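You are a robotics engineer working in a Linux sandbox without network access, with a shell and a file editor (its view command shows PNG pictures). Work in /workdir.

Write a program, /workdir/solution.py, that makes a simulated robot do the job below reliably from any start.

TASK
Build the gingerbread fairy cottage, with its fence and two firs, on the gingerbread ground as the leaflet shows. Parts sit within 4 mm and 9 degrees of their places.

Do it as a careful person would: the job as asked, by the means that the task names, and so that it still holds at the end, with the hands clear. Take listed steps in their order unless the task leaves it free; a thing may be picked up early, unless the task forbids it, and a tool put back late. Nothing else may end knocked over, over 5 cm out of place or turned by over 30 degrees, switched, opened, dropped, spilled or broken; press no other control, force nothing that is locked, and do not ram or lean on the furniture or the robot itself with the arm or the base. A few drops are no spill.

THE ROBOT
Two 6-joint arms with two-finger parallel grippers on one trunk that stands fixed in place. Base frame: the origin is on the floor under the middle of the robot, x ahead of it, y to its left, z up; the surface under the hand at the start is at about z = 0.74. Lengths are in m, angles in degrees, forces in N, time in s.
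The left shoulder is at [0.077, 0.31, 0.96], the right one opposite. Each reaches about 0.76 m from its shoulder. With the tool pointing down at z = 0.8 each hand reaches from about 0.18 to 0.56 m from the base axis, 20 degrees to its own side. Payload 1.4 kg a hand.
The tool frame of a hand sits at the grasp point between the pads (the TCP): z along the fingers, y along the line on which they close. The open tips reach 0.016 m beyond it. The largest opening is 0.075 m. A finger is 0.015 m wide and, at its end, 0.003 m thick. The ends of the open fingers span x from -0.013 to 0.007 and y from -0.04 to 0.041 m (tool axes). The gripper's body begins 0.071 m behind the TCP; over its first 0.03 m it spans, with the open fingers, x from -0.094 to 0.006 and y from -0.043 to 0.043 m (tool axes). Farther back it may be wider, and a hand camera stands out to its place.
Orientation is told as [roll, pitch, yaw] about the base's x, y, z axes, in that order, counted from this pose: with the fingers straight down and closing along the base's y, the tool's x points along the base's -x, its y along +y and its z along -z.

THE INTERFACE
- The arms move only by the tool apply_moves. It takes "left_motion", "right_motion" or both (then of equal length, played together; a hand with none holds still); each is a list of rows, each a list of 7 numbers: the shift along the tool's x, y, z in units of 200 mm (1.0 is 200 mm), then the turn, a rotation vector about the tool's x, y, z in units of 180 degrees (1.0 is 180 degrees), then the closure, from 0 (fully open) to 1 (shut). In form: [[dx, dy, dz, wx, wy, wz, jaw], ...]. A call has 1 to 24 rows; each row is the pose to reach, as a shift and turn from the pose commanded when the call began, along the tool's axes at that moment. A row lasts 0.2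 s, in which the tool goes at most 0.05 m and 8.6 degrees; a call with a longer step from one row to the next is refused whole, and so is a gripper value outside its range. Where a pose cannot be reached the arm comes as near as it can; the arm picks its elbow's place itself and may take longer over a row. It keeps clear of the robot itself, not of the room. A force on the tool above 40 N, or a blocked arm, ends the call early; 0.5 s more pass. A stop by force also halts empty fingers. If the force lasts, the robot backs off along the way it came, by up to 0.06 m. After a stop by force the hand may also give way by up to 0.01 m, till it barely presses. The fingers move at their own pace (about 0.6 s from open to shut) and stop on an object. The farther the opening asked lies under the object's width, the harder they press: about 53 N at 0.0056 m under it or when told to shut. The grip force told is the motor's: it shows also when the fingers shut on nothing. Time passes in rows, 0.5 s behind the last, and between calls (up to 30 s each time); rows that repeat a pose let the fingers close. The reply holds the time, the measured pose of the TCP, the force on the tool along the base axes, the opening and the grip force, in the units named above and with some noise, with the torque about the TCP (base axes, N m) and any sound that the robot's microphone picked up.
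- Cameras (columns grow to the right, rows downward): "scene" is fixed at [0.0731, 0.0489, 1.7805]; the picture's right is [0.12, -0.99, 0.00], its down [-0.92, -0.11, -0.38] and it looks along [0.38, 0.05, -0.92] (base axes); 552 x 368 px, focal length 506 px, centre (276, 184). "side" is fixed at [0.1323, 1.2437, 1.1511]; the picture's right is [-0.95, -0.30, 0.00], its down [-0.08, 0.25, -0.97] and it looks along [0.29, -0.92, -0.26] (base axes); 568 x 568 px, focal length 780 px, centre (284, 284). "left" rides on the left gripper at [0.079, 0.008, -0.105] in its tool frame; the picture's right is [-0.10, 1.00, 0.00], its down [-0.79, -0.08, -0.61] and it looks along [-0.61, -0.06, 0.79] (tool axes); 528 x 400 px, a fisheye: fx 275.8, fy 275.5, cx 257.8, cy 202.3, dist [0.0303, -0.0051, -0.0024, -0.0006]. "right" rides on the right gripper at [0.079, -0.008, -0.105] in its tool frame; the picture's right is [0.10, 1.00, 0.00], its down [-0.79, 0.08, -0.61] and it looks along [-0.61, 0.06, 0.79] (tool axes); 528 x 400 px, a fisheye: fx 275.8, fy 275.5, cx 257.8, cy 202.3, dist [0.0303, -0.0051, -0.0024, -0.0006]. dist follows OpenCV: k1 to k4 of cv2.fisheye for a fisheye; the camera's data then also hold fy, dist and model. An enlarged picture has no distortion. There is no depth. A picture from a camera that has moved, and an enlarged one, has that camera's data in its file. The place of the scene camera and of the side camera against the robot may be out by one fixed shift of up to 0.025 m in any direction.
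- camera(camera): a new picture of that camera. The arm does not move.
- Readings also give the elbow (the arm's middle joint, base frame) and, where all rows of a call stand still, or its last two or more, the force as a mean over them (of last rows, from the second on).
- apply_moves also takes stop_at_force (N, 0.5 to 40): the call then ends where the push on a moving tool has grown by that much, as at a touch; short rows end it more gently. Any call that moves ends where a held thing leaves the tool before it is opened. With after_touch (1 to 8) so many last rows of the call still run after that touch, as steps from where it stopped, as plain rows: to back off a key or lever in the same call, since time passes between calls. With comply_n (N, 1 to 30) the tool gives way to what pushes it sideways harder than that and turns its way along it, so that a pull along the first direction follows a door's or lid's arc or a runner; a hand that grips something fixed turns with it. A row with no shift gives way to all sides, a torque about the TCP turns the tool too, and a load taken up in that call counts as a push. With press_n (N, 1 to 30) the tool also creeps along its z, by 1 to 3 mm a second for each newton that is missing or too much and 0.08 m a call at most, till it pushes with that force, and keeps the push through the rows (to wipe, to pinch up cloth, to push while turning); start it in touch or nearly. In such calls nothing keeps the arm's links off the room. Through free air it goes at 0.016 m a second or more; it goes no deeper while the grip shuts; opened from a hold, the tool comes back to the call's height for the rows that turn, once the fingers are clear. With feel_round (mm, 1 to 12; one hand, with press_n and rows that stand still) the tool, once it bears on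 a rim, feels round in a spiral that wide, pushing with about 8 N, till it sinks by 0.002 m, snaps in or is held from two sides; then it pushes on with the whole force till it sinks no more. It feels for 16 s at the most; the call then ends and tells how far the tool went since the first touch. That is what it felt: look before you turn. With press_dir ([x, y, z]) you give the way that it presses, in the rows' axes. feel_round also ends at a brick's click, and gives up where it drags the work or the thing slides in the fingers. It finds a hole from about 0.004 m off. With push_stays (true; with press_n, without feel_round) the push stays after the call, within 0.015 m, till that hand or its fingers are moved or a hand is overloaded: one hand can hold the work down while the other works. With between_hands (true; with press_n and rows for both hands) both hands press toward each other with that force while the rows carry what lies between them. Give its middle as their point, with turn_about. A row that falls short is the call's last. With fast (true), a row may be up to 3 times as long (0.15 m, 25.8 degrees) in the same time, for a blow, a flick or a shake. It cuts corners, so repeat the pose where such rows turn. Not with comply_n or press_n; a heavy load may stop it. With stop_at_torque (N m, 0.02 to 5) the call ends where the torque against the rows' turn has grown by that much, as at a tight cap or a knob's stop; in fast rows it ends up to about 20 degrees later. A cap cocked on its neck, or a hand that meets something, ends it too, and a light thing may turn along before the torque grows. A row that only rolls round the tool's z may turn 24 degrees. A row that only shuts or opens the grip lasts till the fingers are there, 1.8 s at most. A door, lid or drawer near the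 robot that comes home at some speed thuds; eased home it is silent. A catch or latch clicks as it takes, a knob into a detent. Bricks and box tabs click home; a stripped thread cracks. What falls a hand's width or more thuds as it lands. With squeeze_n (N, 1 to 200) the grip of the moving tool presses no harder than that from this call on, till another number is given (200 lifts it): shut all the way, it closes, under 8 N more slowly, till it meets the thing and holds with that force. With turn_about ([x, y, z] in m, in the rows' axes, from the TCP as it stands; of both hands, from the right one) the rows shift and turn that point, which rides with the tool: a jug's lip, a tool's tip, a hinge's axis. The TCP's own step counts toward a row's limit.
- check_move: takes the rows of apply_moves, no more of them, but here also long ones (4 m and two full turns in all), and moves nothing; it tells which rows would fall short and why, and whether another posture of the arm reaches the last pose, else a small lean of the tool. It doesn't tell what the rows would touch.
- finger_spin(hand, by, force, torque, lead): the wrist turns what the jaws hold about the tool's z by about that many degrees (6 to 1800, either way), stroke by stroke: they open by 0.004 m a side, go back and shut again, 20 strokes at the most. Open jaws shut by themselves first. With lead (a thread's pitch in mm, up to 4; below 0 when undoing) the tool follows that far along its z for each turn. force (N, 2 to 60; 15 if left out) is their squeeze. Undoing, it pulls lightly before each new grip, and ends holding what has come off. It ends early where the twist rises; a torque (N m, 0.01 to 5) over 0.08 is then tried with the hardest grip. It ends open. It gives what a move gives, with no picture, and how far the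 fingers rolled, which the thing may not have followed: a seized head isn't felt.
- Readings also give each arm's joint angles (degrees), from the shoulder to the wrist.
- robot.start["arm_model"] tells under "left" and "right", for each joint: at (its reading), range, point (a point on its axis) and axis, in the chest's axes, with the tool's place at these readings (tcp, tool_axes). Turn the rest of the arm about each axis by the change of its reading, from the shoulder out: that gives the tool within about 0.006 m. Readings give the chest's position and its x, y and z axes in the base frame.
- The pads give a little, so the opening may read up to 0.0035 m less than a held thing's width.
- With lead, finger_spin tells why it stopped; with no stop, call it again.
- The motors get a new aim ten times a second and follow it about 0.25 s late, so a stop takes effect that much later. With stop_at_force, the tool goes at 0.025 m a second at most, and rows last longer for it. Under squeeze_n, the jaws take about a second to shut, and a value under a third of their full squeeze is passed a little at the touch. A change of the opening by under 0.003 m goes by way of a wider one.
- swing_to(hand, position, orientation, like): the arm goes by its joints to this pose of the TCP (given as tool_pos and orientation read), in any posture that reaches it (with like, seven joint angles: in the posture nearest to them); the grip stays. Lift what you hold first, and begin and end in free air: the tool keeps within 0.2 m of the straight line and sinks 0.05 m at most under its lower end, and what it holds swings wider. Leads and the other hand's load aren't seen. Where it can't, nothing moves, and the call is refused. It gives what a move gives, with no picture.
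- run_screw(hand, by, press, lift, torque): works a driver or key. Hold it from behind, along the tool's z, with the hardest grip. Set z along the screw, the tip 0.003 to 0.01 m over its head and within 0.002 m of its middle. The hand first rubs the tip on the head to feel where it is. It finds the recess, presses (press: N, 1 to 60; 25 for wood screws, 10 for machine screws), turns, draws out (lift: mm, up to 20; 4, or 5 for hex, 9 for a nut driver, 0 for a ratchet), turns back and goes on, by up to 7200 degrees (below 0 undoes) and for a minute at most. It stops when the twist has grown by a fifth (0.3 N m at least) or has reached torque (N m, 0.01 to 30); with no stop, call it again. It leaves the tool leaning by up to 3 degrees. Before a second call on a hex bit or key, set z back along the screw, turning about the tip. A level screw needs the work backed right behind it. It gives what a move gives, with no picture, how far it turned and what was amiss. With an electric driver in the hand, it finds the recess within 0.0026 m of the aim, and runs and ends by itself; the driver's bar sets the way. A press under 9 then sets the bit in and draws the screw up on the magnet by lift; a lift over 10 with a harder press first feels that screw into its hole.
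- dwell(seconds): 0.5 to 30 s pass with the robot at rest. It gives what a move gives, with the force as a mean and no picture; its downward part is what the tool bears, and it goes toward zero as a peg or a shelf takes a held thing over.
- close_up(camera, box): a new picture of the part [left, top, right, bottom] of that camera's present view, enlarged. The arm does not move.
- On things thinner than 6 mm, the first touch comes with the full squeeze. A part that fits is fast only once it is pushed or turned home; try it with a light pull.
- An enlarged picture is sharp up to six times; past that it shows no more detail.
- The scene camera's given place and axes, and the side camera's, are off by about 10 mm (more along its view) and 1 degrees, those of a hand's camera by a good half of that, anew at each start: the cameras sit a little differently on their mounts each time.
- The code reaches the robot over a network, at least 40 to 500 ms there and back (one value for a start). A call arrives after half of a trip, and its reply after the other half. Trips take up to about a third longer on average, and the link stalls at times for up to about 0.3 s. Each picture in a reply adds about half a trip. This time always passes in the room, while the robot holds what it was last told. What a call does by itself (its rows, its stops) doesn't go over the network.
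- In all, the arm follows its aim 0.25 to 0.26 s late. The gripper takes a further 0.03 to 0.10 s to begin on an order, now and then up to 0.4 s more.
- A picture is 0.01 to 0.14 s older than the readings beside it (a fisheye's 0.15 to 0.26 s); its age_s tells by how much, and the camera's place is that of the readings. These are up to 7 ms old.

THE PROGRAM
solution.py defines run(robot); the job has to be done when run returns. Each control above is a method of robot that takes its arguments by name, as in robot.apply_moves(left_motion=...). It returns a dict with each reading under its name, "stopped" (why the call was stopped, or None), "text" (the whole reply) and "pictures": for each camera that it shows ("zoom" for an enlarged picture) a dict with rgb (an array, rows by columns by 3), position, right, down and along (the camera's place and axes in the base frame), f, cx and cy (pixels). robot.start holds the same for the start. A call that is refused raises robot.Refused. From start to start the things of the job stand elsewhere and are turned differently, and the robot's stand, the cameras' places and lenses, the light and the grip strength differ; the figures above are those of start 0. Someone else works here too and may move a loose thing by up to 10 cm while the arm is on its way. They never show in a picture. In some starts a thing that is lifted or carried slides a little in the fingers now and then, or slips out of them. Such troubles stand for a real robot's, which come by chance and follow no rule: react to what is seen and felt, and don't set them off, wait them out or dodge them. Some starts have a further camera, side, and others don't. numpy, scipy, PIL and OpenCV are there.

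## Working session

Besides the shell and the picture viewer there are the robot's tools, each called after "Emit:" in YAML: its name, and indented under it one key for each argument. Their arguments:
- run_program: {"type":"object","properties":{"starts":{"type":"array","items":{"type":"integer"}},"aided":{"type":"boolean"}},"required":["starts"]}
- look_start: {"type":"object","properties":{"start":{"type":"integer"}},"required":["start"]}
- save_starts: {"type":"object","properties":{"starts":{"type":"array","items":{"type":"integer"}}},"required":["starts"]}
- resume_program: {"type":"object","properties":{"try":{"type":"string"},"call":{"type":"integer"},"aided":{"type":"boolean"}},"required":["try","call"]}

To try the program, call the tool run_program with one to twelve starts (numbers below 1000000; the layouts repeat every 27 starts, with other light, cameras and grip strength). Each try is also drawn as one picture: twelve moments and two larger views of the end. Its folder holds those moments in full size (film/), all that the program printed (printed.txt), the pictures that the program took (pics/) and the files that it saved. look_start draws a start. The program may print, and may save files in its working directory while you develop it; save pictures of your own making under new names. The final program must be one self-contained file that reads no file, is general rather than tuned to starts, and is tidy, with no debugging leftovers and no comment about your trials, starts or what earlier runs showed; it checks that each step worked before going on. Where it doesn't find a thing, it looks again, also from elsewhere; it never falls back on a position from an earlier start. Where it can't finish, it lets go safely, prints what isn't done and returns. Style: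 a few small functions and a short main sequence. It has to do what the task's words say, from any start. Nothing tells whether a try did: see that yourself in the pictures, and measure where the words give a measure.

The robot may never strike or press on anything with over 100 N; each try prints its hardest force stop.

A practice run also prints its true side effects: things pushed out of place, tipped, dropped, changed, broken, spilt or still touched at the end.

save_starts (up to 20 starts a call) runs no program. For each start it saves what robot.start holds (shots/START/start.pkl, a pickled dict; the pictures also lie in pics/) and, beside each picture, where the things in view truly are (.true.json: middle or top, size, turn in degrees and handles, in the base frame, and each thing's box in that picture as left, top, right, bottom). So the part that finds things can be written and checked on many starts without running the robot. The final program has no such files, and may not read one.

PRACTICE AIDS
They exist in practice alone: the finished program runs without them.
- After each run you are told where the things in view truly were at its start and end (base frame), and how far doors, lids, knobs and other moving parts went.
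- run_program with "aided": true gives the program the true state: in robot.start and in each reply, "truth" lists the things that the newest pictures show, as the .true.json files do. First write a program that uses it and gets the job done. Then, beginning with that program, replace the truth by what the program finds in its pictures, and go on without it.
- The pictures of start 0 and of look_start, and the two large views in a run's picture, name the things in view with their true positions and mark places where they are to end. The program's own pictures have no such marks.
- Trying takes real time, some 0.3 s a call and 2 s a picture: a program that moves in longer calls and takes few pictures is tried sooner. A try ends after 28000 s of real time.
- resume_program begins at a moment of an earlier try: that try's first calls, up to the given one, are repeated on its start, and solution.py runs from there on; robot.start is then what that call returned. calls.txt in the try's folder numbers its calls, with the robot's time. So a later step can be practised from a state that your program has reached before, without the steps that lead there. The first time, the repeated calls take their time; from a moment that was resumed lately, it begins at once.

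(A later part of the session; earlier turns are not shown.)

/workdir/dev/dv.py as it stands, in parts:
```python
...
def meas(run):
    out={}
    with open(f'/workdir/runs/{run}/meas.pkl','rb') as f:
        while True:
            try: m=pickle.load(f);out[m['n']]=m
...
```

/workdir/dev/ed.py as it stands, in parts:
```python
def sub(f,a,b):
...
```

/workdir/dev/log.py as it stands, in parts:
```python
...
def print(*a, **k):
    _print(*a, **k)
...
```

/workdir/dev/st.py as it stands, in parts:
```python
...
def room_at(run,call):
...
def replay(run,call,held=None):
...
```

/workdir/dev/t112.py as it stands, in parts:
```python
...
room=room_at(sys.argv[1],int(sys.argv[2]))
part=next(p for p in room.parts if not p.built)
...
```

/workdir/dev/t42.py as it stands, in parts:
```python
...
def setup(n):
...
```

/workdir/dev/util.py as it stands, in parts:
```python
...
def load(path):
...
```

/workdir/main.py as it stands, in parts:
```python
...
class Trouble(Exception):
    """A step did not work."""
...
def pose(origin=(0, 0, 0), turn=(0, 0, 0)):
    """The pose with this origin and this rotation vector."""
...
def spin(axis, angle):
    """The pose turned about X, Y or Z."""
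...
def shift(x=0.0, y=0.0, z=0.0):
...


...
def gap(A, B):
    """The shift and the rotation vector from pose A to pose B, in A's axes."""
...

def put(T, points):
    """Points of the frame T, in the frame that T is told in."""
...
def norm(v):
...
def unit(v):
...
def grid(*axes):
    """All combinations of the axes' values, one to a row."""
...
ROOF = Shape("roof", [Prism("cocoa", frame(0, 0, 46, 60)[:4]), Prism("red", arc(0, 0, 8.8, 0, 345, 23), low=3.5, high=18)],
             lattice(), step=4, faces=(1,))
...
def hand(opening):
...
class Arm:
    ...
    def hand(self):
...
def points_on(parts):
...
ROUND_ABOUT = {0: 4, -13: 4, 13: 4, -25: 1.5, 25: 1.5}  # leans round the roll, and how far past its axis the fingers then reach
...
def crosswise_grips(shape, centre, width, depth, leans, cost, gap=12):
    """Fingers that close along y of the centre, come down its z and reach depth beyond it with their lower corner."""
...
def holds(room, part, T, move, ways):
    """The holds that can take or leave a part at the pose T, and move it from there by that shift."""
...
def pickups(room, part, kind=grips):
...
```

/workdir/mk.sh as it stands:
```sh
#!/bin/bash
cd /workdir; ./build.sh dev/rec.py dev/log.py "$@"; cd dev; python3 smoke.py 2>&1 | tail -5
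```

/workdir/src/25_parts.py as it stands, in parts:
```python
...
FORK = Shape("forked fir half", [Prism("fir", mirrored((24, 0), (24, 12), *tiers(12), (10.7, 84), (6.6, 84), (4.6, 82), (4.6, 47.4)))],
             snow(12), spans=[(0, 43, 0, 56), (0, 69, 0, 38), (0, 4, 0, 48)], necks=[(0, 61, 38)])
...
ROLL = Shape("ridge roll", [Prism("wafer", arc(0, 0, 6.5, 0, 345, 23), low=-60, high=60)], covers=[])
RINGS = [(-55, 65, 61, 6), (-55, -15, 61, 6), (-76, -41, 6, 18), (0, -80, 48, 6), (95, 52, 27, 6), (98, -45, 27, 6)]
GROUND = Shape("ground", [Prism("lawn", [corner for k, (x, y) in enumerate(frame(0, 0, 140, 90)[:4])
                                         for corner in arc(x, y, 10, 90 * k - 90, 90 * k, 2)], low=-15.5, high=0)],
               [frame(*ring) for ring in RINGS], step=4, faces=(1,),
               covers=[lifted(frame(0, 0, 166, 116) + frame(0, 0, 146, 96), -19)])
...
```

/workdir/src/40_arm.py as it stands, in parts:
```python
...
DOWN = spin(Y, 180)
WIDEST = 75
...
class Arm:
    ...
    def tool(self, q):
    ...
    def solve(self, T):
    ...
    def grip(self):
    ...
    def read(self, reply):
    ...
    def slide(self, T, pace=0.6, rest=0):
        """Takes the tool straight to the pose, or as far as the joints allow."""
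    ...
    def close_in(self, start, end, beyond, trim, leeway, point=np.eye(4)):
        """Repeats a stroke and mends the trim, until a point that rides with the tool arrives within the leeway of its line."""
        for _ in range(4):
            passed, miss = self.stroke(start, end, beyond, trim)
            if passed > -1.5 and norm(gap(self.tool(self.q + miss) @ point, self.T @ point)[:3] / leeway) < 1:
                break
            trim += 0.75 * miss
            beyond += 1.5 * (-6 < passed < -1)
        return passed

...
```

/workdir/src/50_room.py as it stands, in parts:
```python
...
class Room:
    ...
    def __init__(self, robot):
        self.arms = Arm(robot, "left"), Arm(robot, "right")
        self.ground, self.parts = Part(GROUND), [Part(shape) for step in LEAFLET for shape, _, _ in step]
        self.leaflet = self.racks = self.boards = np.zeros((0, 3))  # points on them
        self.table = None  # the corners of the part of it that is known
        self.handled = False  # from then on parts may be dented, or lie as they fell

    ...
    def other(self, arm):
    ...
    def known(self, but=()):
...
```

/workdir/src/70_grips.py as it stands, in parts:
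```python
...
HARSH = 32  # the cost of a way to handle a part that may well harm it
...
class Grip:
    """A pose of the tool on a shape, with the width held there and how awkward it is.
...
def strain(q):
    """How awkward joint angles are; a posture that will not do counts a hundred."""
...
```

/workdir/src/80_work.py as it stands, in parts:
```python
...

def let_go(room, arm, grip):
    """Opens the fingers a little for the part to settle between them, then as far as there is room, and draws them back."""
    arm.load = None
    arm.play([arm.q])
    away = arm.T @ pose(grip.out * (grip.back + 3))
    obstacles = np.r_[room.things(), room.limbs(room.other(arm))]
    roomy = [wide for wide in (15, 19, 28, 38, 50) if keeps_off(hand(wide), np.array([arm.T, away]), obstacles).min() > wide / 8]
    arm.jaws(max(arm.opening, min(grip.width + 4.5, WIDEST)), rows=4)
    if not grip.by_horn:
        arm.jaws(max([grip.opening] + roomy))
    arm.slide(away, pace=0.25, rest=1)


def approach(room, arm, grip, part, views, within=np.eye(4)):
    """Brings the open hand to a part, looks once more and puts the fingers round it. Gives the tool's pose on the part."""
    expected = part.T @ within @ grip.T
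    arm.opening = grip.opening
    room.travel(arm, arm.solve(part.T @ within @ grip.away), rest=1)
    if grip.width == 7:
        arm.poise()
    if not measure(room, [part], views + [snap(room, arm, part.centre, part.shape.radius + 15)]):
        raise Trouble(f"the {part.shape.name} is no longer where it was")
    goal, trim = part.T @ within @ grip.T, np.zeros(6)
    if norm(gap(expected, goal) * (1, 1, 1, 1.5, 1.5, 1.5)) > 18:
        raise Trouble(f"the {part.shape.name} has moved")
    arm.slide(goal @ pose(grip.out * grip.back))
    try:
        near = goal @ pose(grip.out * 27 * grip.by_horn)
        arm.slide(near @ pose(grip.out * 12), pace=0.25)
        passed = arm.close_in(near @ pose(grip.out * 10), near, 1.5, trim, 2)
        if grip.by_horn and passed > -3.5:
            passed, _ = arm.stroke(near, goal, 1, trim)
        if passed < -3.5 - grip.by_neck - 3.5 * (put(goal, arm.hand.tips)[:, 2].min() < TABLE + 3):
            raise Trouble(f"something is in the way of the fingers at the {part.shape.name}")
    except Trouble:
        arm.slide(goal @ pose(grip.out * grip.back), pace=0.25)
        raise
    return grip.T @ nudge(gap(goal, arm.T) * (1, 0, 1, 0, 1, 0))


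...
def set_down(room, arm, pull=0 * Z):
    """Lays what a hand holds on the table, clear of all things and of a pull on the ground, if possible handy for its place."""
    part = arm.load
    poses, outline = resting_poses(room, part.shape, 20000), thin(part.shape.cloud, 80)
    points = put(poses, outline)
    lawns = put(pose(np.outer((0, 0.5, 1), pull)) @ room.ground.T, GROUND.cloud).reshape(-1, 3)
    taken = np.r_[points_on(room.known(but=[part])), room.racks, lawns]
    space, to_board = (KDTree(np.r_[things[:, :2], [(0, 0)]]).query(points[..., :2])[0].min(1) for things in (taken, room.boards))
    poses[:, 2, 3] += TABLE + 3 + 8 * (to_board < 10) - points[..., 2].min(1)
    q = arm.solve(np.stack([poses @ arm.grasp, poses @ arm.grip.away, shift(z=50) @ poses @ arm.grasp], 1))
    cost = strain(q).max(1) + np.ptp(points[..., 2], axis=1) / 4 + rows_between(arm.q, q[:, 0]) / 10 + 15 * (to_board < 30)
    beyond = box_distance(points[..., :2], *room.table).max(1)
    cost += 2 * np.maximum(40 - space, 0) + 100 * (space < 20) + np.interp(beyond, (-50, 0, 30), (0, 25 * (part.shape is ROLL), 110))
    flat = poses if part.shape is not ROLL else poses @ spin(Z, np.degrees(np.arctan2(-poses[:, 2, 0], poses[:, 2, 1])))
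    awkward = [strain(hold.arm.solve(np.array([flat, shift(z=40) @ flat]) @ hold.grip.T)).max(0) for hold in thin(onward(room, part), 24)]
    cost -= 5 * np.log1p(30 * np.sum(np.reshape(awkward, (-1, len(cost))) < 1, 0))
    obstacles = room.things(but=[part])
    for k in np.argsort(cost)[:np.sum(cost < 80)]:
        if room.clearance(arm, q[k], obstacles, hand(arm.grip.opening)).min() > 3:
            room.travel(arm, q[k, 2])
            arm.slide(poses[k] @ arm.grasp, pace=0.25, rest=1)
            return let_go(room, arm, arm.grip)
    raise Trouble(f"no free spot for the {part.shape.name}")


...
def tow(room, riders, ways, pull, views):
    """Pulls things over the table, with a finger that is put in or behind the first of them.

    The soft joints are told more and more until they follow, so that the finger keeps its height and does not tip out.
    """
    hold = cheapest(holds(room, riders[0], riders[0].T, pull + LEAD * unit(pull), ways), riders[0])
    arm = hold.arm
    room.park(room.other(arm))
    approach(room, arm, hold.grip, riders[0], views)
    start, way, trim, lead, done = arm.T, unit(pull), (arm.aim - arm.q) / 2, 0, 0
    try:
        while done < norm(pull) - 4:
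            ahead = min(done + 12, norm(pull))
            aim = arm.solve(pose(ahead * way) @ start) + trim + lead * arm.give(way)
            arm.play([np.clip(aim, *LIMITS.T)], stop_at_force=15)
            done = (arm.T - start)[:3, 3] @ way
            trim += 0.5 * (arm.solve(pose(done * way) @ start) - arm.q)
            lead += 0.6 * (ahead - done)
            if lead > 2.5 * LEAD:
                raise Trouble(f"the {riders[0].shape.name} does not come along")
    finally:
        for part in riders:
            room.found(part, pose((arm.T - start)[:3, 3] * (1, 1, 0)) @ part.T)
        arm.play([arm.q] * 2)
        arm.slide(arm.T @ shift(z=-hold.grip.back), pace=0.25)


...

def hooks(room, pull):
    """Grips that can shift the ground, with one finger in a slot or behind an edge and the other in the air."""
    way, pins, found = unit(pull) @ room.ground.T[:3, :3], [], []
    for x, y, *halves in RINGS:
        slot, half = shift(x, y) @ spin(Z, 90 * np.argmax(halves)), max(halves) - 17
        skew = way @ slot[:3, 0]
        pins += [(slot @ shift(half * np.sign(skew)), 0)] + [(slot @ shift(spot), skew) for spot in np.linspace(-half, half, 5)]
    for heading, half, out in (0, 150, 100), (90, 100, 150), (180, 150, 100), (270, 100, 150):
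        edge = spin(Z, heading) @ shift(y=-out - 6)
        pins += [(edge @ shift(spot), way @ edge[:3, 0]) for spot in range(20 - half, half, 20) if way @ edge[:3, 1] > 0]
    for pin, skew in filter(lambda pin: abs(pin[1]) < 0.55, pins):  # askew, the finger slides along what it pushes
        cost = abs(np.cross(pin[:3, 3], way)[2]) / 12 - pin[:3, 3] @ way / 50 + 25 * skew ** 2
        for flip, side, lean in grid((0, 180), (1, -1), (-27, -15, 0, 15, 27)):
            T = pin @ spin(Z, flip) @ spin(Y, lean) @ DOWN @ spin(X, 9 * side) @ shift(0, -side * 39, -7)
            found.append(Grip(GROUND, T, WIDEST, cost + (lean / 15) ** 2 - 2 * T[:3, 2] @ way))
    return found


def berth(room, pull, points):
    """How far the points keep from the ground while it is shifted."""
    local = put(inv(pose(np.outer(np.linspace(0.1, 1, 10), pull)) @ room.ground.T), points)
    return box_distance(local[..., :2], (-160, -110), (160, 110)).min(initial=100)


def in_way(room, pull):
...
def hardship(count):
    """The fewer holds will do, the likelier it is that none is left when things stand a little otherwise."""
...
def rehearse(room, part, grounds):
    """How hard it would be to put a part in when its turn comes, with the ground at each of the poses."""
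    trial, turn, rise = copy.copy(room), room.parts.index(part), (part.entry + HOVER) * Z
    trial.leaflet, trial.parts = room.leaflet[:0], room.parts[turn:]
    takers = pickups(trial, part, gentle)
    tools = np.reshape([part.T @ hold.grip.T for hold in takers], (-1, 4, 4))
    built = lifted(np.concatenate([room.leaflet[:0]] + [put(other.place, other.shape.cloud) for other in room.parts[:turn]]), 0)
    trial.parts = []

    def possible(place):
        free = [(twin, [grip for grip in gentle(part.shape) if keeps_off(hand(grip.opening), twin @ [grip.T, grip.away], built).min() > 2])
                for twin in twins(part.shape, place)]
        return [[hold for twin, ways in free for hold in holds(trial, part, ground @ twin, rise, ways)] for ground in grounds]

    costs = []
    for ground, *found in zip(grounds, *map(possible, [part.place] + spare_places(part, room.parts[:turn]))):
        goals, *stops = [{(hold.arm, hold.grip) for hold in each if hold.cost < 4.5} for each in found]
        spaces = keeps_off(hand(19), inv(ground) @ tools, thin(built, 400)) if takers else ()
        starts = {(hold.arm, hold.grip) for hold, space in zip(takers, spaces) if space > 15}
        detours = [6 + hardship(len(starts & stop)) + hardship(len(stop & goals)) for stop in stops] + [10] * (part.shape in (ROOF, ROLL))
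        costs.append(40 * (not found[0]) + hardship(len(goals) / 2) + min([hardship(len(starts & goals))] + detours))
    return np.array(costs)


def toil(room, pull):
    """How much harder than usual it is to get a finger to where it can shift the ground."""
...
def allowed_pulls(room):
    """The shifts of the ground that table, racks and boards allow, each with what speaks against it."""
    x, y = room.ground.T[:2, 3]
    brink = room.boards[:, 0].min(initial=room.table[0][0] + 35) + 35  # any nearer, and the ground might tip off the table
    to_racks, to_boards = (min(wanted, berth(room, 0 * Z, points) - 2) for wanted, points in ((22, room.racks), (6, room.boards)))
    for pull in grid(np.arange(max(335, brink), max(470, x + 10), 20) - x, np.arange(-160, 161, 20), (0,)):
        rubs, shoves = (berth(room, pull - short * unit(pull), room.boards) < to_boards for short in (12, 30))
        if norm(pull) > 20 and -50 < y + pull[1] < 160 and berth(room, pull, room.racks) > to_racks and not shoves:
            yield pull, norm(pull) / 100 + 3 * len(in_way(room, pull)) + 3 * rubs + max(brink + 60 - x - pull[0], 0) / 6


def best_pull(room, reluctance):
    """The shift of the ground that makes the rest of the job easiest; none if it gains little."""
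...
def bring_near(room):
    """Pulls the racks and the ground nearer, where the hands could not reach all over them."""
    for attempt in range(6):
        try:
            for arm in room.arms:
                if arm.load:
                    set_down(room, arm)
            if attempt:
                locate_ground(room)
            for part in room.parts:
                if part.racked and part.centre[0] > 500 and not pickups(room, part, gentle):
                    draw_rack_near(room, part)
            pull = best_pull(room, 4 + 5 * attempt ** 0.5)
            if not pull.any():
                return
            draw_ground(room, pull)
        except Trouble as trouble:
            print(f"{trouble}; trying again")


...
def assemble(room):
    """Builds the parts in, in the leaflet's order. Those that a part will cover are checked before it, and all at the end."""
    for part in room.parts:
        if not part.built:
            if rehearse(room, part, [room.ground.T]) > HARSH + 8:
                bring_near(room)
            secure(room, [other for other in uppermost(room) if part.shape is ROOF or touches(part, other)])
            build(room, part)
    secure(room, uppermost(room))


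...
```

```bash
cd /workdir && cat > /tmp/e1.py <<'EOF'
exec(open('dev/ed.py').read())
f='src/80_work.py'
s=open(f).read()
a=s.index('def hooks(room, pull):'); b=s.index('def berth(')
s=s[:a]+'''def hooks(room, pull):
    """Grips that can shift the ground, with one finger in a slot or behind an edge and the other in the air."""
    way, pins, found = unit(pull) @ room.ground.T[:3, :3], [], []
    for x, y, *halves in RINGS:
        slot, half = shift(x, y, -8) @ spin(Z, 90 * np.argmax(halves)), max(halves) - 17
        skew = way @ slot[:3, 0]
        pins += [(slot @ shift(half * np.sign(skew)), 0, (11, 11))]
        pins += [(slot @ shift(spot), skew, (11, 11)) for spot in np.linspace(-half, half, 5)]
    for heading, half, out in (0, 150, 100), (90, 100, 150), (180, 150, 100), (270, 100, 150):
        edge = spin(Z, heading) @ shift(0, -out - 6, -11)
        pins += [(edge @ shift(spot), way @ edge[:3, 0], (16, -2)) for spot in range(20 - half, half, 20) if way @ edge[:3, 1] > 0]
    for pin, skew, tilts in filter(lambda pin: abs(pin[1]) < 0.55, pins):  # askew, the finger slides along what it pushes
        cost = abs(np.cross(pin[:3, 3], way)[2]) / 12 - pin[:3, 3] @ way / 50 + 25 * skew ** 2
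        for flip, side, lean in grid((0, 180), (0, 1), (-27, -15, 0, 15, 27)):
            finger = pin @ spin(Z, 180 * side) @ shift(z=4) @ spin(X, tilts[int(side)]) @ spin(Y, lean)
            T = finger @ shift(y=39) @ DOWN @ spin(Z, flip) @ shift(z=-12)
            overhang = -T[:3, 2] @ way + 0.8 * max(-T[:3, 0] @ way, 0) + 0.15 * max(-finger[:3, 1] @ way, 0)
            found.append(Grip(GROUND, T, WIDEST, cost + (lean / 15) ** 2 + 12 * max(overhang - 0.1, 0)))
    return found


'''+s[b:]
s=s.replace("stop_at_force=15)","stop_at_force=20)")
s=s.replace('''            if rehearse(room, part, [room.ground.T]) > HARSH + 8:
''','''            # the firs fill the last slots by which the ground can be shifted
            coming = [other for other in room.parts if other is part or part.shape is FORK and not other.built]
            if any(rehearse(room, other, [room.ground.T]) > HARSH + 8 for other in coming):
''')
s=s.replace('''    except Trouble:
        arm.slide(goal @ pose(grip.out * grip.back), pace=0.25)
        raise
''','''    except Trouble:
        room.snags = np.r_[room.snags, [goal[:3, 3]]]
        arm.slide(goal @ pose(grip.out * grip.back), pace=0.25)
        raise
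''')
s=s.replace('''        let_go(room, arm, grip)
        raise Trouble(f"the fingers missed''','''        room.snags = np.r_[room.snags, [arm.T[:3, 3]]]
        let_go(room, arm, grip)
        raise Trouble(f"the fingers missed''')
s=s.replace('''    taken = np.r_[points_on(room.known(but=[part])), room.racks, lawns]
    space, to_board = (KDTree(np.r_[things[:, :2], [(0, 0)]]).query(points[..., :2])[0].min(1) for things in (taken, room.boards))
''','''    others = points_on(room.known(but=[part]))
    space, to_rack, to_board, to_tall = (KDTree(np.r_[things[:, :2], [(0, 0)]]).query(points[..., :2])[0].min(1)
                                         for things in (np.r_[others, lawns], room.racks, room.boards, others[others[:, 2] > 830]))
''')
s=s.replace('''    flat = poses if part.shape is not ROLL''','''    cost += np.maximum(65 - to_rack, 0) / 2 + np.maximum(90 - to_tall, 0) / 5 + np.maximum(points[..., 0].mean(1) - 480, 0) / 6
    flat = poses if part.shape is not ROLL''')
open(f,'w').write(s)
sub('src/70_grips.py','''        for arm in room.arms:
            q = arm.solve(np.stack([tool, away, pose(move / 2) @ tool, pose(move) @ tool], 1))
            effort = strain(q).max(1) + 100 * too_low
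''','''        snagged = np.exp(-(norm(tool[:, None, :3, 3] - room.snags) / 22) ** 2).sum(1)
        for arm in room.arms:
            q = arm.solve(np.stack([tool, away, pose(move / 2) @ tool, pose(move) @ tool], 1))
            effort = strain(q).max(1) + 100 * too_low + (5 if part.shape is ROLL else 2) * snagged ** 0.5
''')
sub('src/50_room.py','''        self.table = None ''','''        self.snags = np.zeros((0, 3))  # where the fingers were blocked or missed
        self.table = None ''')
sub('src/40_arm.py','''            if passed > -1.5 and norm(gap(self.tool(self.q + miss) @ point, self.T @ point)[:3] / leeway) < 1:
                break
''','''            in_line = norm(gap(self.tool(self.q + miss) @ point, self.T @ point)[:3] / leeway) < 1
            if passed > -1.5 and in_line or passed < -4 - norm((end - start)[:3, 3]):
                break
''')
EOF
python3 /tmp/e1.py; cat dev/ed.py; cat dev/t112.py; cat dev/exp9.py; ./mk.sh; grep -n "LEAFLET" -A12 src/25_parts.py | tail -22
```

```text
def sub(f,a,b):
    s=open(f).read();assert s.count(a)==1,(f,a,s.count(a));open(f,'w').write(s.replace(a,b))
def between(f,a,b,new):
    s=open(f).read();i=s.index(a);j=s.index(b,i+1) if b else len(s);open(f,'w').write(s[:i]+new+s[j:])
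from st import *
room=room_at(sys.argv[1],int(sys.argv[2]))
part=next(p for p in room.parts if not p.built)
print(part.centre,part.T[:3,2],(room.ground.T@part.place)[:3,3],(room.ground.T@part.place)[:3,2],room.leaflet[:,0].min())
def show(hs): print(len(hs),collections.Counter((h.arm.name,round(h.grip.width),bool(h.grip.by_neck)) for h in hs),min([h.cost for h in hs],default=0))
show(M.pickups(room,part));show(M.landings(room,part,M.grips(part.shape)))
room.leaflet=room.leaflet[:0];show(M.landings(room,part,M.grips(part.shape)))
room.parts=[];show(M.landings(room,part,M.grips(part.shape)))
def bring_near(room):
    for pull in (-60, 0), (60, 0), (-50, 25), (0, -40), (45, 20):
        pull = np.r_[pull, 0.]; before = room.ground.T
        try: draw_ground(room, pull)
        except Trouble as e: _print(e)
        locate_ground(room); _print(SPY.n, pull[:2], (room.ground.T - before)[:2, 3], gap(before, room.ground.T)[5].round())
def assemble(room): pass
end t=47 calls=17 cpu=1 built=0 
35:LEAFLET = [
36-    [(DOORWAY_GABLE, shift(-55, -15, -12) @ UPRIGHT, 12), (WINDOW_GABLE, shift(-55, 65, -12) @ UPRIGHT, 12)],
37-    [(WALL, shift(x, 25, 0) @ CROSSWISE, 80) for x in (-96.2, -13.8)],
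38-    [(FENCE, shift(0, -80, -12) @ UPRIGHT, 12), (DOOR, shift(-76, -41, -12) @ CROSSWISE, 12)],
39-    [(ROOF, shift(-55 + 36 * side, 25, 86.8) @ spin(Y, 45 * side), 10) for side in (-1, 1)],
40-    [(ROLL, shift(-55, 25, 125) @ UPRIGHT, 12)],
41-    [(FORK, shift(x, y, -12) @ UPRIGHT, 12) for x, y, _, _ in RINGS[4:]],
42-    [(POINT, shift(x, y, 0) @ CROSSWISE, 72) for x, y, _, _ in RINGS[4:]]]
43-
44-
```

```bash
cd /workdir && ./lk 052_start26 600 1000 | cut -c1-170 | head -70; ./lk 052_start137 380 470 | cut -c1-170 | head -30
```

```text
 600 1079 clasp 7 -> 4.3 6.1
 617 1113 clasp 38 -> 37.6 6.4
 629 1134 RETRY the right arm is at the end of its reach; trying again
 632 1143 plan pointed fir half right w38 tips [0.3 48.1 0.9] z [0.05 -1 0.02] cost 51.2; left w7 tips [7.6 5.5 0.] z [-0.87 -0.5 
 632 1143 plan pointed fir half right w38 tips [0.3 48.1 0.9] z [0.05 -1 0.02] cost 1.1;
 632 1143 plan pointed fir half 
 698 1257 plan pointed fir half right w38 tips [0 54.9 0.5] z [0 -0.53 -0.85] cost 53.4; left w7 tips [-8.6 5.5 0.] z [0.87 -0.5 0
 698 1257 plan pointed fir half right w38 tips [0 54.9 0.5] z [0 -0.53 -0.85] cost 50.2; left w7 tips [-8.6 5.5 0.] z [0.87 -0.5 0
 698 1257 plan pointed fir half left w38 tips [0 49 0.] z [0 -1 -0.] cost 0.9;
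 701 1266 RETRY the pointed fir half is no longer where it was; trying again
 850 1520 RETRY the pointed fir half is not to be found; trying again
 948 1686 plan pointed fir half right w38 tips [0 55 1.3] z [0 -0.64 -0.77] cost 57.9; left w7 tips [-8.6 5.5 0.] z [0.87 -0.5 0.]
 948 1686 plan pointed fir half right w38 tips [0 54.9 0.5] z [0 -0.53 -0.85] cost 50.2; left w7 tips [-8.6 5.5 0.] z [0.87 -0.5 0
 948 1686 plan pointed fir half left w38 tips [0 49 0.] z [0 -1 -0.] cost 0.9;
 963 1721 clasp 38 -> 44.0 0.1
 967 1726 RETRY the fingers missed the pointed fir half; trying again
 971 1731 plan pointed fir half right w38 tips [0 55 1.3] z [0 -0.64 -0.77] cost 55.1; left w7 tips [7.6 5.5 0.] z [-0.87 -0.5 0.]
 971 1731 plan pointed fir half right w38 tips [0 55 1.3] z [0 -0.64 -0.77] cost 50.8; left w7 tips [-8.6 5.5 0.] z [0.87 -0.5 0.]
 971 1731 plan pointed fir half left w38 tips [0 49 0.] z [0 -1 -0.] cost 1.0;
 986 1766 clasp 38 -> 44.3 0.1
 990 1771 RETRY the fingers missed the pointed fir half; trying again
 994 1776 plan pointed fir half right w38 tips [0 55 1.3] z [0 -0.64 -0.77] cost 57.9; left w7 tips [-4.5 30.5 0.] z [1 0 0.] cost
 994 1776 plan pointed fir half right w38 tips [0 55 1.3] z [0 -0.64 -0.77] cost 50.9; left w7 tips [-8.6 5.5 0.] z [0.87 -0.5 0.]
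 994 1776 plan pointed fir half left w38 tips [0 49 0.] z [0 -1 -0.] cost 1.0;
 388 717 STATE built door
 388 717 pull [-64.8 0 0.] [425.5 112.5] -176
 412 762 RETRY the left arm was stopped: stopped in row 1 (left hand): the arm was blocked (hand on something outside); the comman
 414 765 pull [-60.4 0 0.] [421.1 112.3] -175
 436 803 RETRY the ground does not come along; trying again
 438 806 pull [-26.4 40 0.] [407.1 110.8] -173
 466 859 RETRY the ground does not come along; trying again
 468 861 pull [0 0 0.] [384.2 134.6] -179
```

```bash
cd /workdir && ./lk 052_start137 470 900 | cut -c1-150 | head -24; cat > dev/t120.py <<'EOF'
import json,glob,re
rows=[]
for d in sorted(glob.glob('/workdir/shots/*'),key=lambda s:int(s.split('/')[-1])):
    n=int(d.split('/')[-1])
    if n>26: continue
    T={}
    for f in glob.glob(d+'/pics/*.true.json'):
        j=json.load(open(f)); 
        for t in (j if isinstance(j,list) else j.get('things',[])):
            T[t['name']]=t
    r=[t for k,t in T.items() if 'roll' in k]; g=[t for k,t in T.items() if 'ground' in k]
    print(n,[ (t.get('middle') or t.get('top')) for t in r+g],[t.get('turn') or t.get('turn_deg') for t in g])
EOF
python3 dev/t120.py; ls -d runs/* tries/* 2>/dev/null | tail -3
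```

```text
 486 908 plan roof left w18 tips [3.2 -1.8 11.] z [0.64 -0.37 -0.67] cost 3.9;
 492 920 clasp 18 -> 17.4 5.1
 507 940 STATE built roof
 521 967 plan roof left w18 tips [-1.8 0 6.7] z [-0.21 0 -0.98] cost 0.9;
 528 983 clasp 18 -> 17.4 5.9
 543 1006 STATE built roof
 549 1020 plan ridge roll right w13 tips [0 -1 -37.1] z [0 -0.87 0.5] cost 5.3;
 552 1027 RETRY the ridge roll is no longer where it was; trying again
 570 1060 plan ridge roll 
 570 1060 pull [75 -20 0.] [385.7 134.9] -179
 572 1075 RETRY no hand can get at the ridge roll; trying again
 574 1081 pull [74 0 0.] [386.7 136.9] -179
 576 1096 RETRY no hand can get at the ridge roll; trying again
 578 1100 pull [0 0 0.] [384.9 136.3] -179
 582 1116 plan ridge roll 
 582 1116 pull [76.4 -20 0.] [384.3 135.8] -179
 584 1130 RETRY no hand can get at the ridge roll; trying again
 586 1134 pull [73 0 0.] [387.7 135.7] -179
 588 1150 RETRY no hand can get at the ridge roll; trying again
 590 1153 pull [0 0 0.] [386.6 136.9] -179
 594 1172 plan ridge roll 
 594 1172 pull [73.1 0 0.] [387.6 135.8] -179
 596 1188 RETRY no hand can get at the ridge roll; trying again
 598 1193 pull [73.3 -20 0.] [387.4 136.1] -179
0 [None, None] [None]
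1 [None, None] [None]
2 [None, None] [None]
3 [None, None] [None]
4 [None, None] [None]
5 [None, None] [None]
6 [None, None] [None]
7 [None, None] [None]
8 [None, None] [None]
9 [None, None] [None]
10 [None, None] [None]
11 [None, None] [None]
12 [None, None] [None]
13 [None, None] [None]
14 [None, None] [None]
15 [None, None] [None]
16 [None, None] [None]
17 [None, None] [None]
18 [None, None] [None]
19 [None, None] [None]
20 [None, None] [None]
runs/052_start51
runs/052_start54
runs/052_start74
```

```bash
cd /workdir && f=$(ls shots/2/pics/*scene*.true.json); python3 -c "
import json;j=json.load(open('$f'));print([t for t in (j if isinstance(j,list) else j['things']) if 'roll' in t['name']])"; cat dev/st.py | head -40
```

```text
[{'name': 'wafer ridge roll', 'centre': [0.604, -0.014, 0.746], 'size': [0.013, 0.12, 0.013], 'yaw': -81.0, 'tilt': 0, 'foot_top_z': [0.74, 0.753], 'box': [302, 192, 331, 217]}]
from fake import *
import collections
np.set_printoptions(precision=1,suppress=True,linewidth=220)
def room_at(run,call):
    s=pickle.load(open(f'/workdir/runs/{run}/state{call}.pkl','rb'));room=M.Room(Fake(0))
    for a,d,k in zip(room.arms,s['arms'],s['loads']): a.__dict__.update(d);a.load=None if k is None else room.parts[k]
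    room.ground.T,room.leaflet,room.handled=s['ground'],s['leaflet'],s['colours'] is True or s['colours']==DENTED
    for p,e in zip(room.parts,s['parts']):
        vars(p).update(e)
        if p.place is not None: p.place=next(pl for st in LEAFLET for _,pl,_ in st if np.allclose(pl,p.place))
    if 'table' in s: room.racks,room.boards,room.table=s['racks'],s['boards'],s['table']
    return room
def view_at(room,C,n,target):
    p=pic(C[n]);arm=room.arms[C[n][1]['camera']=='right'];arm.load=None;arm.note(camera_pose(p)@inv(arm.told_mount))
    v=View(p,arm.T@arm.mount,np.array(target),[(hand(75),arm.T)],DENTED if room.handled else COLOURS);v.rgb=p['rgb'];return v
def replay(run,call,held=None):
    "room at a call: last state, then measured poses, arms as read; held=(arm index, part index, clasp call)"
    import glob
    st=max(n for n in(int(f.split('state')[-1][:-4]) for f in glob.glob(f'/workdir/runs/{run}/state*.pkl')) if n<=call)
    room=room_at(run,st);C=[];f=open(f'/workdir/runs/{run}/calls.pkl','rb')
    for n in range(call+1):
        name,kw,d=pickle.load(f);d.pop('pictures');C.append(d)
    def arms_at(n):
        d=next(d for d in C[n::-1] if 'left_width' in d)
        for a in room.arms: a.read(d);a.aim=a.q;a.opening=a.width
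    f=open(f'/workdir/runs/{run}/meas.pkl','rb');ms=[]
    while True:
        try: m=pickle.load(f)
        except EOFError: break
        if st<m['n']<=call and m['ok']: ms.append(m)
    if held:
        arm,part=room.arms[held[0]],room.parts[held[1]]
        m=[m for m in ms if m['names'][0]==part.shape.name][-1];arms_at(max(held[2],m['n']));part.T=m['after'][0];arm.load,arm.grasp=part,inv(part.T)@arm.T
    arms_at(call);return room
```

```bash
cd /workdir && cat > dev/t120.py <<'EOF'
import json,glob,re
for d in sorted(glob.glob('/workdir/shots/*'),key=lambda s:int(s.split('/')[-1])):
    n=int(d.split('/')[-1]);T={}
    for f in glob.glob(d+'/pics/*.true.json'):
        j=json.load(open(f)); 
        for t in (j if isinstance(j,list) else j.get('things',[])): T[t['name']]=t
    r=[t for k,t in T.items() if 'roll' in k or 'ground' in k or 'roof' in k and 'board' not in k]
    print(n,[(t['name'].split()[-1],[round(1000*v) for v in t['centre']],round(t['yaw'])) for t in r])
EOF
python3 dev/t120.py | tr -d "'" ; cd dev; cat > t121.py <<'EOF'
from st import *
room=replay('052_start137',582)
part=next(p for p in room.parts if p.shape is ROLL)
import pickle
f=open('/workdir/runs/052_start137/meas.pkl','rb');ms=[]
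while True:
    try: m=pickle.load(f)
    except EOFError: break
    if m['ok'] and m['names'][0]=='ridge roll': ms.append(m)
print(part.centre,part.T[:3,2]); room.found(part,ms[-1]['after'][0]);print(part.centre,part.T[:3,2],room.leaflet[:,0].min())
print(len(M.pickups(room,part)))
L=room.leaflet;room.leaflet=L[:0];print('no leaflet',len(M.pickups(room,part)))
ways=[grip for along in (-40, -20, 0, 20, 40) for angle, depth in ROUND_ABOUT.items() for grip in crosswise_grips(ROLL, shift(z=along) @ spin(Z, angle) @ spin(X, -90) @ spin(Z, 90), 13, depth, (-60,-53,53,60),0)]
print('60',len(M.pickups(room,part,lambda s:ways)));room.leaflet=L;print('60 leaflet',len(M.pickups(room,part,lambda s:ways)))
room.parts=[part];print('alone',len(M.pickups(room,part)),len(M.pickups(room,part,lambda s:ways)))
EOF
python3 t121.py; grep -i "leaflet" ../runs/052_start137/*.txt | head -3 | cut -c1-300
```

```text
0 [(ground, [470, 77, 751], -9), (roof, [331, 296, 760], 2), (roll, [301, -168, 752], 88)]
1 [(ground, [528, 126, 751], -88), (roof, [331, 152, 752], -6), (roll, [366, -278, 754], -25)]
2 [(ground, [537, 172, 751], -176), (roof, [376, 447, 760], -15), (roll, [604, -14, 746], -81)]
3 [(ground, [470, 125, 751], 11), (roof, [350, 408, 760], -1), (roll, [635, -107, 746], 12)]
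4 [(ground, [522, 49, 751], -90), (roof, [388, 295, 760], 0), (roll, [354, -15, 746], 0)]
5 [(ground, [526, 104, 751], -87), (roof, [326, 374, 760], -175), (roll, [302, -120, 754], 103)]
6 [(ground, [402, 57, 751], -165), (roof, [270, 287, 760], 2), (roll, [364, -176, 747], -172)]
7 [(ground, [495, 99, 751], -95), (roof, [344, 354, 760], 4), (roll, [648, -346, 746], 123)]
8 [(ground, [476, 65, 751], -93), (roof, [255, 217, 760], -176), (roll, [289, -143, 761], -78)]
9 [(ground, [359, -22, 751], 11), (roof, [232, 226, 760], 39), (roll, [529, -337, 746], -19)]
10 [(ground, [518, 13, 751], -88), (roof, [337, 273, 760], -5), (roll, [627, -235, 746], -33)]
11 [(ground, [402, 6, 751], -91), (roof, [216, 270, 760], -1), (roll, [665, -317, 746], -179)]
12 [(ground, [498, 110, 751], -90), (roof, [317, 284, 760], 179), (roll, [260, -122, 747], 138)]
13 [(ground, [514, 94, 751], -90), (roof, [346, 344, 760], 6), (roll, [306, 1, 746], -151)]
14 [(ground, [469, 29, 751], -91), (roof, [284, 231, 760], -2), (roll, [239, -258, 746], 2)]
15 [(ground, [442, 42, 751], -175), (roof, [344, 327, 760], 1), (roll, [442, -296, 747], 36)]
16 [(ground, [483, 51, 751], -95), (roof, [340, 297, 760], -1), (roll, [362, -347, 751], 28)]
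17 [(ground, [528, 168, 751], -96), (roof, [325, 385, 760], -3), (roll, [364, -278, 746], -63)]
18 [(ground, [521, 85, 751], -91), (roof, [334, 55, 752], -4), (roll, [325, -146, 754], 90)]
19 [(ground, [525, 88, 751], -178), (roof, [383, 296, 760], -3), (roll, [553, -104, 746], 113)]
20 [(ground, [414, 21, 751], 8), (roof, [288, 245, 760], 0), (roll, [231, -227, 746], 25)]
[660.4  75.5 747.3] [-1.  -0.2 -0. ]
[660.4  76.8 748.3] [-1.  -0.2 -0. ] 715.0091942836666
0
no leaflet 0
60 0
60 leaflet 0
alone 5 0
```

```bash
cd /workdir && cat > /tmp/e2.py <<'EOF'
exec(open('dev/ed.py').read())
f='src/80_work.py'
sub(f,'''        detours = [6 + hardship(len(starts & stop)) + hardship(len(stop & goals)) for stop in stops] + [10] * (part.shape in (ROOF, ROLL))
''','''        detours = [6 + hardship(len(starts & stop)) + hardship(len(stop & goals)) for stop in stops]
        detours += [10 + hardship(len(starts))] * (part.shape in (ROOF, ROLL))
''')
sub(f,"costs.append(40 * (not found[0]) + hardship","costs.append(40 * (not found[0]) + 15 * (not starts) + hardship")
sub(f,'''    for pull in grid(np.arange(max(335''','''    stuck = {part for part in room.parts if part.shape in (ROOF, ROLL) and part.on_table and not pickups(room, part)}
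    for pull in grid(np.arange(max(335''')
sub(f,'''        if norm(pull) > 20 and -50 < y + pull[1] < 160 and berth(room, pull, room.racks) > to_racks and not shoves:
            yield pull, norm(pull) / 100 + 3 * len(in_way(room, pull)) + 3''','''        aside, clear = in_way(room, pull), berth(room, pull, room.racks) > to_racks and not shoves
        if norm(pull) > 20 and -50 < y + pull[1] < 160 and clear and stuck.isdisjoint(aside):
            yield pull, norm(pull) / 100 + 3 * len(aside) + 3''')
EOF
python3 /tmp/e2.py; ./mk.sh; cd dev; cat > t121.py <<'EOF'
from st import *
room=replay('052_start137',582)
part=next(p for p in room.parts if p.shape is ROLL)
print(room.ground.centre,M.best_pull(room,4))
P=[p for p,_ in M.allowed_pulls(room)];print(len(P));c=M.rehearse(room,part,pose(np.array(P))@room.ground.T)
for k in np.argsort(c)[:6]: print(P[k],c[k],M.toil(room,P[k]))
EOF
time python3 t121.py; cat t42.py; nproc
```

```text
end t=47 calls=17 cpu=2 built=0 
[384.9 136.3 753.7] [35.8  0.   0. ]
23
[-24.2 -80.    0. ] 59.0 1.770332378669143
[-24.2 -60.    0. ] 59.0 3.4670771009500756
[-24.2 -40.    0. ] 59.0 6.626743238887812
[-24.2 -20.    0. ] 59.0 56
[-24.2   0.    0. ] 59.0 8.600775797070137
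[-24.2  20.    0. ] 59.0 56
"planner only: for each layout the plans for all parts"
from fake import *
np.set_printoptions(precision=0,suppress=True,linewidth=220)
def setup(n):
    room=M.Room(Fake(n));free=list(truths(n))
    room.ground.T=[t[1] for t in free if t[0] is GROUND][0]
    for p in room.parts:
        k=[k for k,t in enumerate(free) if t[0] is p.shape][0];room.found(p,free.pop(k)[1])
    M.search=lambda *a:0;M.marble=lambda *a:true_boards(n);survey(room);allot(room);return room
def chain_(h):
    t=''
    while isinstance(h,Hold): t+=f'{h.arm.name[0].upper()}{h.grip.width:.0f}';h=h.then
    return t
def walk(room):
    for part in room.parts:
        yield part
        part.T=room.ground.T@part.place;part.built=True
def counts(room,part):
    ways=grips(part.shape);S=holds(room,part,part.T,headroom(room,part)*Z,ways)
    G=[h for tw in twins(part.shape,part.place) for h in holds(room,part,room.ground.T@tw,(part.entry+HOVER)*Z,ways)]
    f=lambda H:' '.join(f'{k}x{v}' for k,v in sorted(collections.Counter(f'{h.arm.name[0].upper()}{h.grip.width:.0f}' for h in H).items()))
    return f'at {part.centre} S[{f(S)}] G[{f(G)}]'
import collections
def shove(room,rel):
    t0=time.time();pull=best_pull(room,rel);T=room.ground.T;blocking=in_way(room,pull);tl=toil(room,pull)
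    room.found(room.ground,pose(pull)@T)
    for p in blocking: p.T=p.T.copy();p.T[:2,3]=(340,-230) if p.shape is ROLL else (330,400)
    return f' <{time.time()-t0:.0f}s to{room.ground.T[:2,3]} toil{tl:.0f} {[p.shape.name[:4] for p in blocking] or ""}>'
if __name__=='__main__':
  for n in map(int,sys.argv[1:]):
    room=setup(n);T=room.ground.T
    out=f'{n} G{T[:2,3]} yaw {np.degrees(np.arctan2(T[1,0],T[0,0])):.0f}'
    for part in room.parts:
        while part.racked and part.centre[0]>500 and not pickups(room,part,gentle):
            out+=' RACK'+part.shape.name[:2]
            for o in [o for o in room.parts if o.racked and norm(o.centre-part.centre)<180]: o.T=shift(-60)@o.T
    out+=shove(room,4)
    for part in walk(room):
        if rehearse(room,part,[room.ground.T])>HARSH+8: out+=shove(room,4)
        h=plan(room,part,0);out+=f' {part.shape.name[:2]}:{chain_(h)}'+(f'({h.cost:.0f})' if h else 'NONE')
        if not h or h.cost>16: out+=f' perch{perch(room,part)[0]:.0f}'
    print(out.replace('. ',' ').replace('.]',']'),flush=True)
2
real	0m22.:00s
user	0m20.371s
sys	0m0.509s
```

```bash
cd /workdir/dev; cat > t122.py <<'EOF'
from st import *
room=room_at('052_start137',388)
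for pull in (-60,0,0),(60,0,0),(0,-50,0),(-40,40,0):
    pull=np.array(pull,float);H=M.holds(room,room.ground,room.ground.T,pull+30*unit(pull),M.hooks(room,pull));H.sort(key=lambda h:h.cost+h.grip.cost)
    print(pull,len(H))
    for h in H[:3]: print('  ',h.arm.name,round(h.cost,1),round(h.grip.cost,1),put(h.grip.T,np.array([[0,-39,16],[0,39,16]])).ravel(),put(h.grip.T,hand(75).tips)[:,2],h.grip.T[:3,2])
EOF
python3 t122.py & python3 t42.py 2; wait
```

```text
[-60.   0.   0.] 0
[60.  0.  0.] 87
   left 0.4 4.0 [154.9 -20.  -10.8  79.9 -20.   10.7] [-11.3  11.1 -11.3  11.1] [-0.3  0.  -1. ]
   left 0.4 4.2 [154.9  -0.  -10.8  79.9  -0.   10.7] [-11.3  11.1 -11.3  11.1] [-0.3  0.  -1. ]
   left 0.5 5.0 [154.9 -21.  -10.7  80.  -21.   10.8] [-12.9   9.5  -9.4  12.9] [-0.3 -0.3 -0.9]
[  0. -50.   0.] 164
   left 0.8 2.6 [ -10.  -105.9  -11.   -10.  -183.8  -13.7] [-10.9 -13.8 -10.9 -13.8] [-0.  0. -1.]
   left 1.1 3.4 [  -9.  -105.9  -10.9   -9.  -183.8  -13.6] [-12.6 -15.4  -9.  -11.8] [ 0.3  0.  -1. ]
   left 0.8 3.9 [ -11.  -105.9  -10.9  -11.  -183.8  -13.6] [ -9.  -11.8 -12.6 -15.4] [-0.3  0.  -1. ]
[-40.  40.   0.] 4
   left 3.7 8.9 [105.   51.2  -7.9 105.  -25.3   7. ] [-8.2  7.2 -8.2  7.2] [-0.  -0.2 -1. ]
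   right 3.7 8.9 [105.   51.2  -7.9 105.  -25.3   7. ] [-8.2  7.2 -8.2  7.2] [-0.  -0.2 -1. ]
   left 2.4 10.8 [105.  129.3   7.  105.   52.8  -7.9] [ 7.2 -8.2  7.2 -8.2] [ 0.   0.2 -1. ]
2 G[537 172] yaw -176 <23s to[359  92] toil0 > do:L31(1) wi:L31(3) wa:L7(7) wa:L7(7) fe:R7(7) do:NONE perch7 ro:L18(3) ro:L18(2) ri:R13(5) fo:R38(1) fo:R38(1) <5s to[359  92] toil0 > po:R38L7R38(51) perch49 <4s to[359  92] toil0 > po:R38L7R38(48) perchinf
```

```bash
cd /workdir/dev; sed -i 's/if rehearse(room,part,\[room.ground.T\])>HARSH+8:/if any(rehearse(room,o,[room.ground.T])>HARSH+8 for o in room.parts if o is part or part.shape is FORK and not o.built):/' t42.py; python3 t42.py 2 6 & python3 t42.py 15 19; wait
```

```text
2 G[537 172] yaw -176 <26s to[359  92] toil0 > do:L31(1) wi:L31(3) wa:L7(7) wa:L7(7) fe:R7(7) do:NONE perch7 ro:L18(3) ro:L18(2) ri:R13(5) <7s to[359  92] toil0 > fo:R38(1) <6s to[359  92] toil0 > fo:R38(1) <5s to[359  92] toil0 > po:R38L7R38(51) perch49 <5s to[359  92] toil0 > po:R38L7R38(48) perchinf
15 G[442  42] yaw -175 <27s to[355  82] toil0 > do:L31(1) wi:L31(1) wa:L7(7) wa:L7(7) fe:R7(6) do:NONE perch8 ro:L18(4) ro:L18(1) ri:R13(3) <9s to[355  82] toil0 > fo:R38(1) <7s to[355  82] toil0 > fo:R38(1) <6s to[355  82] toil0 > po:R38L7R38(53) perch49 <6s to[355  82] toil0 > po:R38L7R38(49) perchinf
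6 G[402  57] yaw -165 <25s to[395 117] toil0 > do:L31(1) wi:L31(1) wa:L7(7) wa:L7(7) fe:R7(6) do:L7(8) ro:NONE perchinf ro:L18(1) ri:L13(3) fo:R38(1) fo:R38(1) po:L7R56L7(83) perch2 po:R38(1)
19 G[525  88] yaw -178 <16s to[365  88] toil1 > do:L31(1) wi:L31(3) wa:L7(7) wa:L7(7) fe:R7(6) do:NONE perch7 ro:L18(4) ro:L18(1) ri:R13(3) <7s to[365  88] toil0 > fo:R38(1) <5s to[365  88] toil0 > fo:R38(1) <4s to[365  88] toil0 > po:R38L7R38(49) perch49 <3s to[365  88] toil0 > po:R38L7R38(48) perchinf
```

```bash
cd /workdir/dev; cat > t123.py <<'EOF'
from t42 import *
n=int(sys.argv[1]);room=setup(n);g=room.ground.T[:3,3].copy()
xs=np.arange(340,470,15);ys=np.arange(20,161,35)
P=grid(xs,ys,(g[2],))-g
print('allowed',sorted({(int(p[1]+g[1])) for p,_ in allowed_pulls(room)}))
C={}
for k,p in enumerate(room.parts):
    if k in (0,1,4,9,10): continue
    C[k]=rehearse(room,p,pose(P)@room.ground.T).reshape(len(xs),len(ys))
print('     '+' | '.join(f'{room.parts[k].shape.name[:14]:14}' for k in C))
for i,x in enumerate(xs): print(x,' '+' | '.join(' '.join(f'{min(v,99):2.0f}' for v in c[i]) for c in C.values()))
for x in (355,375,395):
  for upto in (9,11):
    r=setup(n);r.found(r.ground,pose((x-g[0],90-g[1],0))@r.ground.T)
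    for p in r.parts[:upto]: p.T=r.ground.T@p.place;p.built=True
    print(x,upto,[round(toil(r,np.array(pl,float))) for pl in ((50,0,0),(40,40,0),(40,-40,0),(0,50,0),(0,-50,0))])
EOF
python3 t123.py 2 > /tmp/a & python3 t123.py 6 > /tmp/b; wait; cat /tmp/a /tmp/b; cd ..; ./lk 052_start100 0 2000 'pull|plan point'| cut -c1-150;  ./lk 052_start114 0 2000 'pull|plan point'| cut -c1-150
```

```text
allowed [32, 52, 72, 92, 112, 132, 152]
     wall           | wall           | door           | roof           | roof           | ridge roll     | pointed fir ha | pointed fir ha
340   0  0  0  0  0 |  0  0  0  0  0 | 44  7  7  7  3 |  1  1  0  0  0 |  0  0  0  0  0 | 59 59  1  0  0 | 45 46 47 47 47 | 45 46 46 46 47
355   0  0  0  0  0 |  0  0  0  0  0 | 44  7  6  6  3 |  5  3  1  0  0 |  0  0  0  0  0 | 59  7  1  0  0 | 45 46 46 47 47 | 45 45 45 45 45
370   3  0  0  0  0 |  0  0  0  0  0 | 44  7  6  6  3 | 54  5  3  2  2 |  0  0  0  0  0 | 59  7  2  1  0 | 44 45 45 46 46 | 45 45 45 45 45
385  12  3  0  0  0 |  0  0  0  0  0 | 44  6  6  6  3 | 94 94  9  5  3 |  0  0  0  0  0 | 59  7  4  1  0 | 45 45 45 45 46 | 44 44 44 45 45
400  15  5  1  0  0 |  0  0  0  0  0 |  7  6  6  6  3 | 94 94 94 54  9 |  0  0  0  0  0 | 59  7  4  1  0 | 44 44 44 44 45 | 44 44 44 44 44
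415  99 15  5  1  0 |  0  0  0  0  0 |  6  6  6  6  3 | 94 94 94 94 94 |  0  0  0  0  0 | 59 59 59  1  1 | 14 14 14 14 14 |  7  7  7  7  8
430  99 99 15 15  3 |  1  0  0  0  0 |  6  6  6  6  3 | 94 94 94 94 94 |  0  0  0  0  0 | 59 59 59  2  3 |  7  7  8 11 11 |  4  4  4  4  5
445  99 99 99 88 15 |  3  0  0  0  0 |  6  6  6  6  3 | 94 94 94 94 94 |  0  0  0  0  0 | 59 59  7  4  4 |  3  3  3  4  7 |  1  1  1  1  1
460  99 99 99 99 99 |  4  2  0  0  0 |  6  6  6  6  3 | 94 94 94 94 94 |  0  0  0  0  0 | 59 59 59 11  4 |  1  1  1  3  4 |  1  1  1  1  1
355 9 [56, 56, 56, 1, 0]
355 11 [56, 56, 56, 1, 0]
375 9 [5, 56, 56, 1, 0]
375 11 [9, 56, 56, 1, 0]
395 9 [1, 3, 8, 1, 0]
395 11 [2, 56, 56, 1, 0]
allowed [-43, -23, -3, 17, 37, 57, 77, 97, 117, 137]
     wall           | wall           | door           | roof           | roof           | ridge roll     | pointed fir ha | pointed fir ha
340   0  0  0  0  0 |  0  0  0  0  0 | 46 46  3  3  3 |  4  4  4  4 10 |  0  0  0  0  0 |  0  0  0  0  0 | 14 14 15 18 18 |  8  8  8  8  8
355   0  0  0  0  0 |  0  0  0  0  0 | 46 46  3  3  3 |  7  4  4  7 10 |  0  0  0  0  0 |  0  0  0  0  0 | 14 14 15 18 18 |  8  8  8  8  8
370   1  0  0  0  0 |  0  0  0  0  0 | 46 46  4  3  3 |  9  7  7  7  7 |  0  0  0  0  0 |  0  0  0  0  0 |  8  8  8 15 15 |  8  8  8  8  9
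385   3  1  0  0  0 |  0  0  0  0  0 | 46 46  3  3  3 |  9  9  8  7 10 |  0  0  0  0  0 |  0  0  0  0  0 |  8  8  8 12 12 |  4  4  5  5  5
400   3  2  1  0  0 |  0  0  0  0  0 | 46 46  3  3  3 | 14 13 13 12 12 |  0  0  0  0  0 |  0  0  0  0  0 |  8  8  8 11 11 |  3  3  3  3  3
415  12  3  2  1  0 |  0  0  0  0  0 | 46  4  3  3  3 | 94 94 17 14 13 |  0  0  0  0  0 |  0  0  0  0  0 |  4  5  7  8  9 |  2  2  2  2  2
430  99 12  3  3  1 |  0  0  0  0  0 |  4  4  3  3  3 | 94 94 94 94 94 |  0  0  0  0  0 |  0  0  0  0  0 |  3  3  4  7  7 |  0  0  0  0  1
445  99 99 12 12  3 |  1  0  0  0  0 |  4  4  3  3  3 | 94 94 94 94 94 |  0  0  0  0  0 |  0  0  0  0  0 |  2  2  3  5  7 |  0  0  0  0  1
460  99 99 99 88 12 |  3  1  0  0  0 |  4  4  3  3  3 | 94 94 94 94 94 |  0  0  0  0  0 |  0  0  0  0  0 |  0  0  1  1  2 |  0  0  0  0  0
355 9 [10, 8, 6, 3, 1]
355 11 [12, 8, 12, 3, 1]
375 9 [5, 7, 7, 3, 1]
375 11 [11, 7, 11, 3, 1]
395 9 [2, 3, 6, 4, 1]
395 11 [6, 7, 8, 4, 1]
 82 160 pull [-154.3 40 0.] [523.1 86.4] -178
 118 240 pull [0 0 0.] [362.1 121.4] 177
 567 1090 pull [107.5 -40 0.] [361.3 119.5] 177
 584 1129 pull [107.8 -60 0.] [361 121.] 177
 599 1160 pull [106.6 -40 0.] [362.2 122.5] 177
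 613 1188 pull [106.6 -60 0.] [362.3 120.5] 178
 628 1220 pull [107.3 -60 0.] [361.5 122.9] 178
 659 1270 pull [0 0 0.] [469.6 80.7] 171
 665 1288 plan pointed fir half right w38 tips [0 53.2 4.2] z [0 -0.71 0.71] cost 3.1;
 704 1366 plan pointed fir half right w38 tips [0 51.5 -4.8] z [0 -0.89 -0.45] cost 1.3;
 70 123 pull [0 0 0.] [404.7 62.2] -165
 614 1164 plan pointed fir half right w38 tips [0 50.1 -3.4] z [0 -0.95 -0.31] cost 3.1;
 650 1228 plan pointed fir half right w38 tips [0 51.5 4.8] z [0 -0.89 0.45] cost 1.5;
```

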